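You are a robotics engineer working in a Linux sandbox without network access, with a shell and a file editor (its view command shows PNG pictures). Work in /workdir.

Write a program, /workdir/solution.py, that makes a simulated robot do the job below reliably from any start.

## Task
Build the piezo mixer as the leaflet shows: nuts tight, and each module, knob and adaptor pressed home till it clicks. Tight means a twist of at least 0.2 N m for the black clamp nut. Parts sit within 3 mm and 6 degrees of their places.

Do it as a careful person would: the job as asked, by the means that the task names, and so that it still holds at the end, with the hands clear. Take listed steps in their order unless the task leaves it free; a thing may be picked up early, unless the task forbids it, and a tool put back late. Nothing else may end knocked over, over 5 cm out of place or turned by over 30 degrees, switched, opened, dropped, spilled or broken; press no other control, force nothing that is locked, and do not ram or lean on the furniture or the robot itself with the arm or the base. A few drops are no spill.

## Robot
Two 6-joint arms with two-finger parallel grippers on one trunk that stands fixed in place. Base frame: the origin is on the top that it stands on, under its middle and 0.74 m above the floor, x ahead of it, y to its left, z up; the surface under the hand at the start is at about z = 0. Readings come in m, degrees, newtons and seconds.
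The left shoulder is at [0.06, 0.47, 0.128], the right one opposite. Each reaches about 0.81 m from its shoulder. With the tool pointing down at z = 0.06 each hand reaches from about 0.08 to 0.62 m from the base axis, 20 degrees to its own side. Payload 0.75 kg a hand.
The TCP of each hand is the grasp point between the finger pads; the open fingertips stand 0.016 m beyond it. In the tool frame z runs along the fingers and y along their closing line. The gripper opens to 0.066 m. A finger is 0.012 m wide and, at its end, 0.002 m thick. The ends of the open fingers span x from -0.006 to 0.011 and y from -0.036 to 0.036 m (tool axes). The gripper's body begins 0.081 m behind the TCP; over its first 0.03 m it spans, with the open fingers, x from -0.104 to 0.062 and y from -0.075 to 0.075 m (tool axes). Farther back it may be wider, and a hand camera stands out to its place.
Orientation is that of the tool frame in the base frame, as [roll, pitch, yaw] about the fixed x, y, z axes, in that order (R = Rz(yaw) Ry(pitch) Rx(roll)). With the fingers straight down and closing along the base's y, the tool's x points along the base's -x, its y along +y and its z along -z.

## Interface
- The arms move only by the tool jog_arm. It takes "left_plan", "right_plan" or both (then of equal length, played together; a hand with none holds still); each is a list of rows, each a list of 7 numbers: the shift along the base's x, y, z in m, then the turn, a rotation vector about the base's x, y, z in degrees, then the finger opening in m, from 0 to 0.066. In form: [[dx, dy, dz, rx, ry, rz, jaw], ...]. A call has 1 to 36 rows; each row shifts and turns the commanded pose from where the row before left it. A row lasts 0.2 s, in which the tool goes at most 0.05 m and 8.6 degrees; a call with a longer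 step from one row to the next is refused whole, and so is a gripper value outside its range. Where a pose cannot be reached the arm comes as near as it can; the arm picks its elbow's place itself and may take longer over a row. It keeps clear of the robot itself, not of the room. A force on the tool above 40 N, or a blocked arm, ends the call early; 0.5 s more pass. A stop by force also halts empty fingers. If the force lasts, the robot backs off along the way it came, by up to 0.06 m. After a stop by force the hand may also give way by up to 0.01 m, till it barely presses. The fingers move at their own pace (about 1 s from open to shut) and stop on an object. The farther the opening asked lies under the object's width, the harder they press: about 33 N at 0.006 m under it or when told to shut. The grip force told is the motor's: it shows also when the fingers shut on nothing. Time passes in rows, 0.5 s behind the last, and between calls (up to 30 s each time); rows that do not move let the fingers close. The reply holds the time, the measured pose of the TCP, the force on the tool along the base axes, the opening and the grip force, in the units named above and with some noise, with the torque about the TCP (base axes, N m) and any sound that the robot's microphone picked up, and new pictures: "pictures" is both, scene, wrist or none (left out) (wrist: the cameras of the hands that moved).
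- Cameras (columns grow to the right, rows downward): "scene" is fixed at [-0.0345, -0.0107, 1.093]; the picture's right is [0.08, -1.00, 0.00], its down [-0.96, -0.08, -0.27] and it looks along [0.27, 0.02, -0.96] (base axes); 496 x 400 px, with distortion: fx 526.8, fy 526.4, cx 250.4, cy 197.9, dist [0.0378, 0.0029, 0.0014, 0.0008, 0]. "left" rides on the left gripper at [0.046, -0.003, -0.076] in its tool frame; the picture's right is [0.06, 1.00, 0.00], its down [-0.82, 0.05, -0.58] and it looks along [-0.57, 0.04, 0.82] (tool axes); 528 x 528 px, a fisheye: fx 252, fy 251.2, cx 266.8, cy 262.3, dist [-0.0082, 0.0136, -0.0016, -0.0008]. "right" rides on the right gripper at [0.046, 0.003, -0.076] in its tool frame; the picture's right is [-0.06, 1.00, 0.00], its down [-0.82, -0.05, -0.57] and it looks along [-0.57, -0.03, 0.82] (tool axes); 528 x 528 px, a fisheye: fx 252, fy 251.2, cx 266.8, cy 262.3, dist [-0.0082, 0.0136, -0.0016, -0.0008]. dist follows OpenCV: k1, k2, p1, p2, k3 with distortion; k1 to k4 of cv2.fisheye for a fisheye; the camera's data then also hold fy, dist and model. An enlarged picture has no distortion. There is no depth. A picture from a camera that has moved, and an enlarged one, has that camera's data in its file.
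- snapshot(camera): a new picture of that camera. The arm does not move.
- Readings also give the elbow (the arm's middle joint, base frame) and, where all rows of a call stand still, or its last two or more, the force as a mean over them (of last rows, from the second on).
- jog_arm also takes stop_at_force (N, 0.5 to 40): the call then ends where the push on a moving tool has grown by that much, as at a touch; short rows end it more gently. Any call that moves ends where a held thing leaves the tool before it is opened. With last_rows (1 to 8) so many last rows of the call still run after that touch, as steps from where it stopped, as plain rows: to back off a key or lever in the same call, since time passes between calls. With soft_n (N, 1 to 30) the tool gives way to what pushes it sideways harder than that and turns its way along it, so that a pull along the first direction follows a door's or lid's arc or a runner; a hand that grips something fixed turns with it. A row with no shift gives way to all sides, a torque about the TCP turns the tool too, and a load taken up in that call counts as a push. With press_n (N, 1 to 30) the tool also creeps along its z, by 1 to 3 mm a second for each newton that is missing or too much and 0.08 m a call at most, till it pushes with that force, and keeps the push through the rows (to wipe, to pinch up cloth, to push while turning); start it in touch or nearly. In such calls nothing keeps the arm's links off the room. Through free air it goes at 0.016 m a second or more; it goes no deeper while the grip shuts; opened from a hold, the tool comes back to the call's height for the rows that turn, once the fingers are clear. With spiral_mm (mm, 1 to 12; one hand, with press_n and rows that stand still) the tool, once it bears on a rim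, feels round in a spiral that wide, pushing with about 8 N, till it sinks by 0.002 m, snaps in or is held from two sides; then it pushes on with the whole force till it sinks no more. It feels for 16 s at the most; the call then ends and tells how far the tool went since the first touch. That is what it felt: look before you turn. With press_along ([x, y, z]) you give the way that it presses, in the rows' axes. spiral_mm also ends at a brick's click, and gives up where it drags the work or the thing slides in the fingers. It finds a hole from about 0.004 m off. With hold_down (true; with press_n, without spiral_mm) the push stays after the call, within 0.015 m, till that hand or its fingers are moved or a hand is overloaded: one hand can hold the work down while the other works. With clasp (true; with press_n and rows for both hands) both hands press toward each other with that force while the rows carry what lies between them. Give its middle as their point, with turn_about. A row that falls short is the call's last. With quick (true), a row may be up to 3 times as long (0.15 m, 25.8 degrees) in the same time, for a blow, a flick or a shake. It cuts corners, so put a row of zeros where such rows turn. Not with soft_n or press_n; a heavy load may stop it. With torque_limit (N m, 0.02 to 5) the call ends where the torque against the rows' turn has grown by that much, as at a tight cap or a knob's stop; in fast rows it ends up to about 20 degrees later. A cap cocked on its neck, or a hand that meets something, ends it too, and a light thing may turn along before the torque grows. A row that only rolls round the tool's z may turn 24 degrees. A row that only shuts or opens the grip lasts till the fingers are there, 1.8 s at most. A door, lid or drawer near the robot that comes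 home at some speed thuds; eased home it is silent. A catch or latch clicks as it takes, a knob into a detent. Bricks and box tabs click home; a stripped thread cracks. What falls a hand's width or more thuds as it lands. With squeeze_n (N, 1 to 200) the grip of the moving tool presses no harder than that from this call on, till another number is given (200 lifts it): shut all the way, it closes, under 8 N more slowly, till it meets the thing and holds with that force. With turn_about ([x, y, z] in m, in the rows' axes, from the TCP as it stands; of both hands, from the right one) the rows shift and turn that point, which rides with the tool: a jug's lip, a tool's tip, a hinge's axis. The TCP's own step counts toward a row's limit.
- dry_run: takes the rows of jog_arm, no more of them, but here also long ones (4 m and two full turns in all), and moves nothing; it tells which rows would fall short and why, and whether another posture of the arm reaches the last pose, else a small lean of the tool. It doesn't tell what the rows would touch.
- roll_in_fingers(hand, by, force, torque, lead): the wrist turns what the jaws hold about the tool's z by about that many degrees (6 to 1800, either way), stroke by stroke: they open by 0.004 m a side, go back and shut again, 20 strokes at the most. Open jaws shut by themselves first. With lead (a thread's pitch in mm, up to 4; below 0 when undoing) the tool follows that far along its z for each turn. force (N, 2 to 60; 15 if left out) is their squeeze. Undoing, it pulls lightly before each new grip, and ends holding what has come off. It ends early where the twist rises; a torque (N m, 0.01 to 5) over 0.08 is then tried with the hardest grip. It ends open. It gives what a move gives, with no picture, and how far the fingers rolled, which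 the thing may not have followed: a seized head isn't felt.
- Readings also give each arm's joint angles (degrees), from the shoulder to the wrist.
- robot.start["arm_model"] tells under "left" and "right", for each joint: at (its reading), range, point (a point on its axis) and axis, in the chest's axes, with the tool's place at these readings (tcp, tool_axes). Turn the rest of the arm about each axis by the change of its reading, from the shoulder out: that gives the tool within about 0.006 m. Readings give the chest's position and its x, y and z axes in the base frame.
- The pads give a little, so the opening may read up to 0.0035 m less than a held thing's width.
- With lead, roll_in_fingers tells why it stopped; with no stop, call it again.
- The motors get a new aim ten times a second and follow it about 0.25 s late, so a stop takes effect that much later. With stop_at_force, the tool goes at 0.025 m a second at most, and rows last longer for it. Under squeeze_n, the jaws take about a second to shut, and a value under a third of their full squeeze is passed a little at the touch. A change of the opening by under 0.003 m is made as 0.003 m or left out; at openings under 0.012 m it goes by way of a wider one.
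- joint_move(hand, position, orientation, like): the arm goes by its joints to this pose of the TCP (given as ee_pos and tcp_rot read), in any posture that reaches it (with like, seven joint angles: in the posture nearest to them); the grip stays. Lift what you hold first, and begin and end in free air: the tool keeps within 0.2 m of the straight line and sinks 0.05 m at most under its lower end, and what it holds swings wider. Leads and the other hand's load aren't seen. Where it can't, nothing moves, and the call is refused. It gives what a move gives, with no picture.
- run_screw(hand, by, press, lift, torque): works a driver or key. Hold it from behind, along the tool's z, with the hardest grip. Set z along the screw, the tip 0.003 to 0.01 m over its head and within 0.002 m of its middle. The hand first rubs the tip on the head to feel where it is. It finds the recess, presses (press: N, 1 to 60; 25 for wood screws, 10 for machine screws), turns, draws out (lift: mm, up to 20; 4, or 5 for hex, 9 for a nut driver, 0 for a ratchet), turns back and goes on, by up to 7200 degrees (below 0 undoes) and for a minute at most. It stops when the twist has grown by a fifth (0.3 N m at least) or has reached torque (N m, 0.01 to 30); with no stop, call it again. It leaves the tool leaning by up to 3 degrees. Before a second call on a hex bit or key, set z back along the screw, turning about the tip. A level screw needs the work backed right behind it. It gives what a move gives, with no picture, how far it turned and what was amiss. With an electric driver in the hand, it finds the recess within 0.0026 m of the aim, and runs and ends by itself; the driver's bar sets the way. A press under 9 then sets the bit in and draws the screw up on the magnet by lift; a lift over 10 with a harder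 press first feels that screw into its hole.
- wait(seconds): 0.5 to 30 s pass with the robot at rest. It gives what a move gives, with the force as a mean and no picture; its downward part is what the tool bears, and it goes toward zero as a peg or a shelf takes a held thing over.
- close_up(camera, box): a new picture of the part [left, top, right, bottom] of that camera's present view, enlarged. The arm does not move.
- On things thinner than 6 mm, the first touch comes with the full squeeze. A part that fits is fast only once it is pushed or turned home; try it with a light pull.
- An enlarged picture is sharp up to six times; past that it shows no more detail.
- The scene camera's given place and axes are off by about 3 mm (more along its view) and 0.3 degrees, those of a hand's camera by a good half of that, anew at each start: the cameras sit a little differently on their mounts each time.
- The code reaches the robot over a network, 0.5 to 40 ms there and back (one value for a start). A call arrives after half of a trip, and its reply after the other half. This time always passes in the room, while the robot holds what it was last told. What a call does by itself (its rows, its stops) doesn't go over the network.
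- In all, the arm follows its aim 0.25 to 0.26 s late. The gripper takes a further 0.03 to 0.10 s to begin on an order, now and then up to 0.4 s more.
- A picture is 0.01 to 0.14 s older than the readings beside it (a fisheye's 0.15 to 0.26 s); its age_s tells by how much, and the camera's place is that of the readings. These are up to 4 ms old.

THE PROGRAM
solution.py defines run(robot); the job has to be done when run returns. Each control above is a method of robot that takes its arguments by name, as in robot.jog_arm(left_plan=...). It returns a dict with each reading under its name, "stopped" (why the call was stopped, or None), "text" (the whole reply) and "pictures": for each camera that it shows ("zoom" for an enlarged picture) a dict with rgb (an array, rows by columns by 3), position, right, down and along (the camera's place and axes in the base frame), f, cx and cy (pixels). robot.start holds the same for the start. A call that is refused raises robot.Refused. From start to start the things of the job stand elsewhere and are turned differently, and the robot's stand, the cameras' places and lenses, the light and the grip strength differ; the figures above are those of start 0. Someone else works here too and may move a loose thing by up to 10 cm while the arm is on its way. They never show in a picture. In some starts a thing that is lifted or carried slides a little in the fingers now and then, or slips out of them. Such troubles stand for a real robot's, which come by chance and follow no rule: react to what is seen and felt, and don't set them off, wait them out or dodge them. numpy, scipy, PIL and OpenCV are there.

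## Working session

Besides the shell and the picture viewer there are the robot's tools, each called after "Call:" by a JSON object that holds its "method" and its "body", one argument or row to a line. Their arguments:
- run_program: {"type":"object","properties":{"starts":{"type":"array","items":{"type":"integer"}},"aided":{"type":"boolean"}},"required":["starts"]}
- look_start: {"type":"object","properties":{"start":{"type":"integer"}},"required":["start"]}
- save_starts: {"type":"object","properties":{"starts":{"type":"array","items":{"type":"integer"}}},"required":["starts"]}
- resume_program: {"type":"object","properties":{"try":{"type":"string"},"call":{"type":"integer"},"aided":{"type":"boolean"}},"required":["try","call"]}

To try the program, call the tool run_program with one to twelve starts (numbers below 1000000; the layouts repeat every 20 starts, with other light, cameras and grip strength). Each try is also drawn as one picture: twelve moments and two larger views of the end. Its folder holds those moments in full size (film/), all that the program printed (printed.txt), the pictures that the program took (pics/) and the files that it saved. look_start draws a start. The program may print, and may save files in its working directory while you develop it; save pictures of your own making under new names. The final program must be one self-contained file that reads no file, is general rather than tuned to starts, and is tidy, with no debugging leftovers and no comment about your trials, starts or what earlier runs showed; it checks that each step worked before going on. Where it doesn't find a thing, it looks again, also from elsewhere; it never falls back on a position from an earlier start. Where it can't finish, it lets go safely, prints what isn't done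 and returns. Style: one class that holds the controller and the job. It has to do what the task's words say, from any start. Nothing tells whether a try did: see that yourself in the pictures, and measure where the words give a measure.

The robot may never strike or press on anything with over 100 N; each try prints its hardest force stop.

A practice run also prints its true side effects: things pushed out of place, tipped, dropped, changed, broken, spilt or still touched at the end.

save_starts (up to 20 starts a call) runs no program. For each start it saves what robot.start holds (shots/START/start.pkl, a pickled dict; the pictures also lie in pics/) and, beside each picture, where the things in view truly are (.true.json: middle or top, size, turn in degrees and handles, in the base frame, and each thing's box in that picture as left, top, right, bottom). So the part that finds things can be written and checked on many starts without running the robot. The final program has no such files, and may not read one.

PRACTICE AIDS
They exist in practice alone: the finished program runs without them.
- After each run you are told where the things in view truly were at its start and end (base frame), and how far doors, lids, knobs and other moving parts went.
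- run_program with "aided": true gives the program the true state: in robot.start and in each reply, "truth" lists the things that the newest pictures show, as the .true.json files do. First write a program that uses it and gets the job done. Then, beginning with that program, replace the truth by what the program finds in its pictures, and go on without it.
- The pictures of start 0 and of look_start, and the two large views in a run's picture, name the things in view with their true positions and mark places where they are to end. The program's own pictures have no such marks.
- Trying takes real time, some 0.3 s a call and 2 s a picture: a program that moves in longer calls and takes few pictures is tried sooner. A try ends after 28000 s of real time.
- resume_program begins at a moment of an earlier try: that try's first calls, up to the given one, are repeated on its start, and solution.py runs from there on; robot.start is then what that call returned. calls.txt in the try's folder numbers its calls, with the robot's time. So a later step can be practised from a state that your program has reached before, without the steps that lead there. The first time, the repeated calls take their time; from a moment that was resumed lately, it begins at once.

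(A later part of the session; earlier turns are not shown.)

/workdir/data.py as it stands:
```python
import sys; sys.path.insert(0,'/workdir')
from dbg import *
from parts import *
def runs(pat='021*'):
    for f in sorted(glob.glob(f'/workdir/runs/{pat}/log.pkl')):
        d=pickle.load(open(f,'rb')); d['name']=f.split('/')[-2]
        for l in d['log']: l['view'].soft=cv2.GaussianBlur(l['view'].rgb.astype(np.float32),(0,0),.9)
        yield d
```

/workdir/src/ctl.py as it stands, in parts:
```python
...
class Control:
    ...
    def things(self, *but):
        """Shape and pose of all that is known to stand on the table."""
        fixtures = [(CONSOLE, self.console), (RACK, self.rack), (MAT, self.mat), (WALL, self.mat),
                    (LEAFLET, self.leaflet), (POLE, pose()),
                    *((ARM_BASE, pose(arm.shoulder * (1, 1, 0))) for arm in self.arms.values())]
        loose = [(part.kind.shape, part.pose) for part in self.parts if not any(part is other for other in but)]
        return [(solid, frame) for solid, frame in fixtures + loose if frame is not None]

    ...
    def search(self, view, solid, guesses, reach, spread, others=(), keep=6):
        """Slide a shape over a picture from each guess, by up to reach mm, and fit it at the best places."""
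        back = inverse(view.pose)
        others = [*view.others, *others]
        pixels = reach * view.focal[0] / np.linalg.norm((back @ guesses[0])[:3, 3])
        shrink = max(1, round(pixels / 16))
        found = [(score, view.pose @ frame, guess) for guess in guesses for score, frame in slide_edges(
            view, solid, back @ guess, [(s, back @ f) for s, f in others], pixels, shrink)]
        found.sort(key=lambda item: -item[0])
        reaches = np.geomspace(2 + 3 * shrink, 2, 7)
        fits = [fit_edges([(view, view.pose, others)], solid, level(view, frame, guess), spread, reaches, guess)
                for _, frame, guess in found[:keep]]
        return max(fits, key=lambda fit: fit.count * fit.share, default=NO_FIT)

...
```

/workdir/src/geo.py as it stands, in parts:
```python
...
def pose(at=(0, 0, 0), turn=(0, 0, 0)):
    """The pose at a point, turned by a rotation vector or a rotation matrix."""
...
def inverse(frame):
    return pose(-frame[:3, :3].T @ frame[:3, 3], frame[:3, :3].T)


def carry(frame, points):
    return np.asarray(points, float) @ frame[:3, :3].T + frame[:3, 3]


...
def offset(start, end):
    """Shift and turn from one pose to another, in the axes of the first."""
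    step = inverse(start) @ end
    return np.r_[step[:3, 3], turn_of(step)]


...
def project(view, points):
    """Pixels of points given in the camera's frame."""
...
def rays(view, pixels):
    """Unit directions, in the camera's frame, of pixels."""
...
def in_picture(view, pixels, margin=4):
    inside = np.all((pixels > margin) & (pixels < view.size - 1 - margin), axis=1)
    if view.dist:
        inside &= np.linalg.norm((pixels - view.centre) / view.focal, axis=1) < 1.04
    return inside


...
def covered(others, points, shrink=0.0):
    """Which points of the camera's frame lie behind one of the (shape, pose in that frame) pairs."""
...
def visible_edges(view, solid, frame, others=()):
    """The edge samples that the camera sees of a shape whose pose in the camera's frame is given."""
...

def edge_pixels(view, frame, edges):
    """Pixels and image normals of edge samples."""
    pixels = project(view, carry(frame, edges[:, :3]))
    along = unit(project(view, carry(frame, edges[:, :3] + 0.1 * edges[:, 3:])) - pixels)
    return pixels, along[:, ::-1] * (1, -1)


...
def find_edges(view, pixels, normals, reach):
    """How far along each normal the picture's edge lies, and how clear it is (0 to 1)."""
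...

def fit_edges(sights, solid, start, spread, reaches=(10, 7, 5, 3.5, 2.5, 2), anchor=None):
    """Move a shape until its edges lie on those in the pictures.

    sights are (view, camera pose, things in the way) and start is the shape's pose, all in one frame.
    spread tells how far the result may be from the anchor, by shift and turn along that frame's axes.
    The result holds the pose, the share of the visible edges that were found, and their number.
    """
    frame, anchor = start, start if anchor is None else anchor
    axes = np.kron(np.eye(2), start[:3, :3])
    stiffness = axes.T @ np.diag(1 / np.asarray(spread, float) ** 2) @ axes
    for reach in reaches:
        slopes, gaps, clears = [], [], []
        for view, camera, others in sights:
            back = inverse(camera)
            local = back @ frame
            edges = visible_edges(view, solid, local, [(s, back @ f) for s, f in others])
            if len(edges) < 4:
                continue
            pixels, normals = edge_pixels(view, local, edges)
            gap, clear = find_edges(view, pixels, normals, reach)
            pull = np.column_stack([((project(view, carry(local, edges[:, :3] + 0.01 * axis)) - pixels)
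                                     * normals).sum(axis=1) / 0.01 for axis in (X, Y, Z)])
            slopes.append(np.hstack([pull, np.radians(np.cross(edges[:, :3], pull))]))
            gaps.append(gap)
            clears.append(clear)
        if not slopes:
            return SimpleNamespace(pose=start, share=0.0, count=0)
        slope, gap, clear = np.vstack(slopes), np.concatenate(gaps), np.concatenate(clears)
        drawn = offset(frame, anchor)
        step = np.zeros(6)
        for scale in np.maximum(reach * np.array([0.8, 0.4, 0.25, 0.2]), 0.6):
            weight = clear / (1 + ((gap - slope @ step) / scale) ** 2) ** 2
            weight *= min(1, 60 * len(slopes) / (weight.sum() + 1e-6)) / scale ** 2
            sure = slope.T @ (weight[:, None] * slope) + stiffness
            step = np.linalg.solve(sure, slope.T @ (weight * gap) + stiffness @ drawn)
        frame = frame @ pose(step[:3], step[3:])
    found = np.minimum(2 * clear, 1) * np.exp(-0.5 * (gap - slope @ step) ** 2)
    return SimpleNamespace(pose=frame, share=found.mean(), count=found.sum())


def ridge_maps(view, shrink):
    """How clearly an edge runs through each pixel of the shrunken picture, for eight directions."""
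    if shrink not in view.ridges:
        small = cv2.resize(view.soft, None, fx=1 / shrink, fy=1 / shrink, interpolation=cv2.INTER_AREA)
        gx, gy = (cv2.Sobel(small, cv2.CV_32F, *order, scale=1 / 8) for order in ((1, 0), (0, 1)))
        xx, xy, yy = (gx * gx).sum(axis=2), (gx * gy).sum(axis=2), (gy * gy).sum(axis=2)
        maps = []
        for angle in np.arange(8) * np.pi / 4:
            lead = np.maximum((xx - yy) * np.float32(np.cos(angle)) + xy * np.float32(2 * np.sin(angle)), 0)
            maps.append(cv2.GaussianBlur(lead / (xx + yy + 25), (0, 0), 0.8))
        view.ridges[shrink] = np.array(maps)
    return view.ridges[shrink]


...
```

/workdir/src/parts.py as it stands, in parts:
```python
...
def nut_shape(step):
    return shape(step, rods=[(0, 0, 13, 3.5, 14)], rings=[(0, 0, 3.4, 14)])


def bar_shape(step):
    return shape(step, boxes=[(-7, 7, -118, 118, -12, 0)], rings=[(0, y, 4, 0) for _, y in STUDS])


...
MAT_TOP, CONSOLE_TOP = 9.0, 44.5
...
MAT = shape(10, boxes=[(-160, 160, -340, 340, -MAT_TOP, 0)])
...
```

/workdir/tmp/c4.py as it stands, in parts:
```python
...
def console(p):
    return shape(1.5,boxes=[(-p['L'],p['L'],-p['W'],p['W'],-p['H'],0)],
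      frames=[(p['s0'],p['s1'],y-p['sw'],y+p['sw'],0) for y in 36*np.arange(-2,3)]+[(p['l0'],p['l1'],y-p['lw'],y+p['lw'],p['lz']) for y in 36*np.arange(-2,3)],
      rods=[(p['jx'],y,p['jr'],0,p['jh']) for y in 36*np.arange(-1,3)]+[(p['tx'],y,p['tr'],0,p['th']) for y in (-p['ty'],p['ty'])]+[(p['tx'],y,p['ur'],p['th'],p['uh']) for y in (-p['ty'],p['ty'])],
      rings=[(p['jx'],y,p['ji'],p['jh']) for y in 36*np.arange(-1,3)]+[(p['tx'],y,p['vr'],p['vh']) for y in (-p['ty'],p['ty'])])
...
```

View /workdir/tmp/m.png

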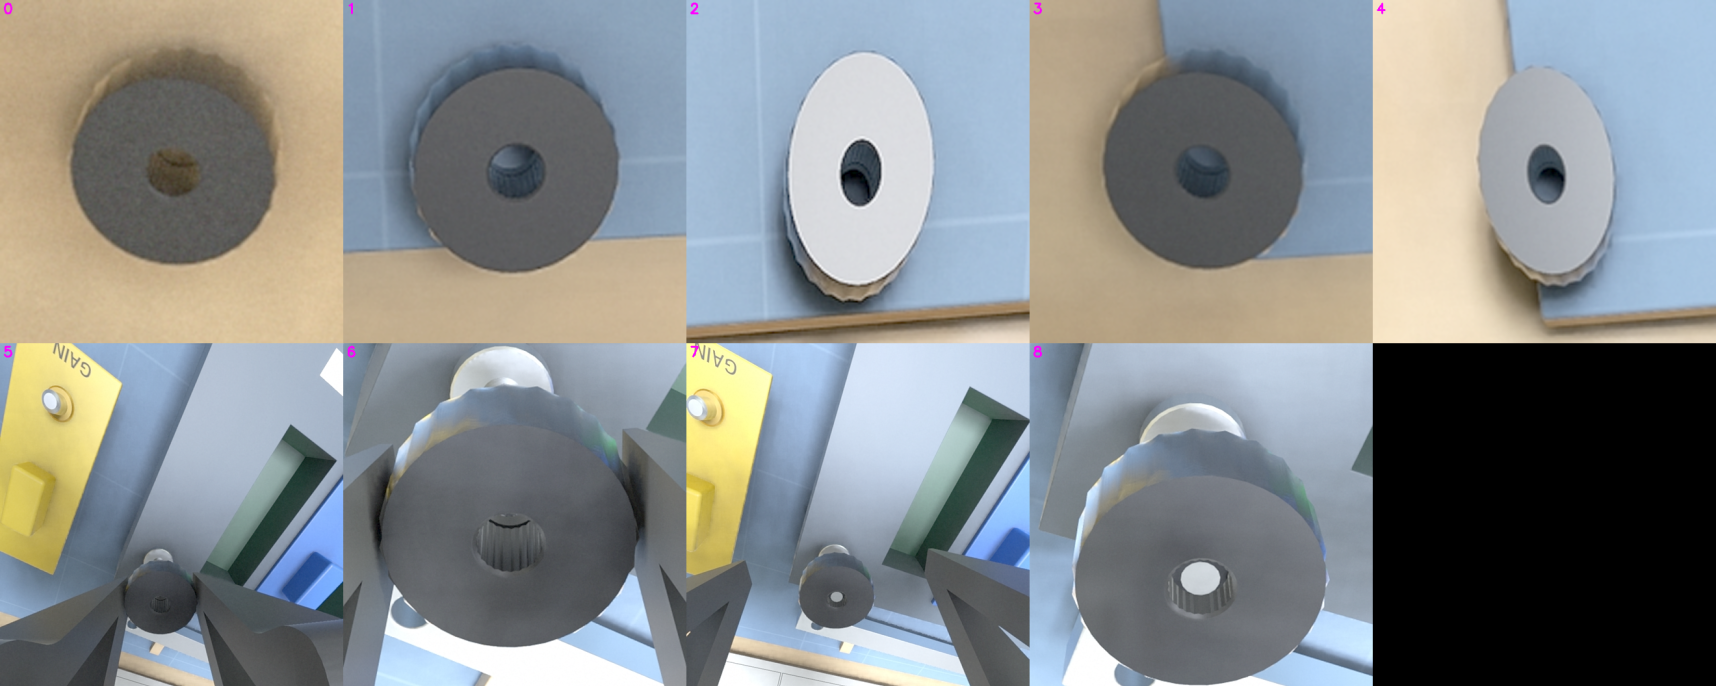

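```bash
cd /workdir
python - <<'E'
g=open('src/geo.py').read()
a=g.index('def fit_edges('); b=g.index('def ridge_maps(')
g=g[:a]+'''def fit_edges(sights, solid, start, spread, reaches=(10, 7, 5, 3.5, 2.5, 2), anchor=None):
    """Move a shape until its edges lie on those in the pictures.

    sights are (view, things in the way), all in the frame of start, the shape's pose to begin with.
    spread tells how far the result may be from the anchor, by shift and turn along that frame's axes.
    The result holds the pose, the share of the visible edges that were found, and a score.
    """
    frame, anchor = start, start if anchor is None else anchor
    axes = np.kron(np.eye(2), start[:3, :3])
    stiffness = axes.T @ np.diag(1 / np.asarray(spread, float) ** 2) @ axes
    for reach in reaches:
        rows = []
        for view, others in sights:
            back = inverse(view.pose)
            local = back @ frame
            edges = visible_edges(view, solid, local, [(s, back @ f) for s, f in others])
            if len(edges) < 6:
                continue
            pixels, normals = edge_pixels(view, local, edges)
            pull = np.column_stack([((project(view, carry(local, edges[:, :3] + 0.01 * axis)) - pixels)
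                                     * normals).sum(axis=1) / 0.01 for axis in (X, Y, Z)])
            noise = np.maximum(0.2 * np.linalg.norm(pull, axis=1), 0.5)
            rows.append(np.column_stack([pull, np.radians(np.cross(edges[:, :3], pull)), noise,
                                         *find_edges(view, pixels, normals, reach)]))
        if not rows:
            return SimpleNamespace(pose=start, share=0.0, score=0.0)
        table = np.vstack(rows)
        slope, (noise, gap, clear) = table[:, :6], table[:, 6:].T
        drawn = offset(frame, anchor)
        step = np.zeros(6)
        for scale in np.maximum(reach * np.array([0.8, 0.4, 0.25, 0.2]), 0.8):
            weight = clear / (1 + ((gap - slope @ step) / scale) ** 2) ** 2
            weight *= min(1, 40 * len(rows) / (weight.sum() + 1e-6)) / np.maximum(noise, scale / 2) ** 2
            step = np.linalg.solve(slope.T @ (weight[:, None] * slope) + stiffness,
                                   slope.T @ (weight * gap) + stiffness @ drawn)
        frame = frame @ pose(step[:3], step[3:])
    found = np.minimum(2 * clear, 1) * np.exp(-0.5 * ((gap - slope @ step) / np.maximum(0.8 * noise, 1)) ** 2)
    return SimpleNamespace(pose=frame, share=found.mean(), score=solid.step * found.sum() * found.mean() ** 2)


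def gradients(image):
    """The products xx, xy and yy of an image's slopes, summed over its colours."""
    gx, gy = (cv2.Sobel(image, cv2.CV_32F, *order, scale=1 / 8) for order in ((1, 0), (0, 1)))
    return (gx * gx).sum(axis=2), (gx * gy).sum(axis=2), (gy * gy).sum(axis=2)


def corner_map(view, mask, size):
    """How strongly edges of more than one direction meet around each pixel, counting those in the mask."""
    xx, xy, yy = gradients(view.soft)
    weight = mask / (xx + yy + 60)
    xx, xy, yy = (cv2.GaussianBlur(product * weight, (0, 0), size) for product in (xx, xy, yy))
    return (xx + yy) / 2 - np.hypot((xx - yy) / 2, xy)


'''+g[b:]
g=g.replace('''        gx, gy = (cv2.Sobel(small, cv2.CV_32F, *order, scale=1 / 8) for order in ((1, 0), (0, 1)))
        xx, xy, yy = (gx * gx).sum(axis=2), (gx * gy).sum(axis=2), (gy * gy).sum(axis=2)
''','''        xx, xy, yy = gradients(small)
''')
g=g.replace("share=0.0, count=0)","share=0.0, score=0.0)")
g=g.replace('''def edge_pixels(''','''def free_mask(view, things, margin):
    """Which pixels of a picture show none of the (shape, pose) pairs, each grown by a margin."""
    width, height = view.size // 3
    pixels = np.dstack(np.meshgrid(np.arange(width), np.arange(height))).reshape(-1, 2) * 3 + 1
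    points = 1000 * rays(view, pixels)
    back = inverse(view.pose)
    free = in_picture(view, pixels) & (points[:, 2] > 580)
    free[free] = ~covered([(s, back @ f) for s, f in things], points[free], -margin)
    return cv2.resize(free.reshape(height, width).astype(np.float32), tuple(view.size.tolist()))


def edge_pixels(''')
open('src/geo.py','w').write(g)
p=open('src/parts.py').read()
p=p.replace("rods=[(0, 0, 13, 3.5, 14)], rings=[(0, 0, 3.4, 14)]","rods=[(0, 0, 12.65, 3.5, 14), (0, 0, 7, 0, 3.5)], rings=[(0, 0, 3.5, 14)]")
open('src/parts.py','w').write(p)
s=open('src/ctl.py').read()
s=s.replace("[(view, view.pose, others)]","[(view, others)]").replace("fit.count * fit.share","fit.score")
open('src/ctl.py','w').write(s)
E
cat > tmp/b1.py <<'E'
import sys; sys.path.insert(0,'/workdir')
from data import *
from ctl import *
import time
ims=[]; lows=[]
for d in runs():
    c=Control.__new__(Control); c.arms=d['arms']; c.console=d['console']; c.parts=[]; c.rack=c.console@pose((-125,0,-7.5))
    c.mat = c.console @ pose((-10, 0, MAT_TOP - CONSOLE_TOP)); c.leaflet = c.mat @ pose((180, 0, -MAT_TOP), 25 * Y)
    for l in d['log']:
        if l['tag']!='snap': continue
        v=l['view']; t0=time.time()
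        m=free_mask(v,[t for t in c.things() if t[0] is not MAT]+[(bar_shape(9),c.console@pose((124,0,-17.5)))],7)*free_mask(v,v.others,2)
        s=corner_map(v,m,5); pk=np.argwhere((s==cv2.dilate(s,np.ones((15,15))))&(s>.03))
        im=(v.rgb*(.4+.6*m[...,None])).astype(np.uint8)
        for r,u in pk: cv2.putText(im,str(int(100*s[r,u])),(u,r),0,.5,(255,0,255),2)
        ims.append(im[:264])
        for t in d['truth']:
            if 'bar' in t['name'] or 'gold' in t['name']: continue
            px=project(v,carry(inverse(v.pose),[1000*np.array(t['centre'])])); u,r=px[0].astype(int)
            if in_picture(v,px,15)[0] and m[r-7:r+8,u-7:u+8].min()>.9: lows.append((round(float(s[r-8:r+9,u-8:u+9].max()),3),t['name']))
print(sorted(lows)[:12],time.time()-t0)
ims=ims[::2][:24]
cv2.imwrite('/workdir/tmp/m.png',cv2.resize(np.vstack([np.hstack(ims[i:i+4]) for i in range(0,len(ims),4)]),None,fx=.85,fy=.85,interpolation=cv2.INTER_AREA)[...,::-1])
E
python tmp/b1.py
```

```text
[(0.092, 'white module'), (0.118, 'red module'), (0.126, 'white module'), (0.149, 'blue module'), (0.15, 'green module'), (0.15, 'green module'), (0.164, 'green module'), (0.166, 'white module'), (0.169, 'yellow module'), (0.17, 'green module'), (0.172, 'green module'), (0.175, 'red module')] 0.09498023986816406
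```

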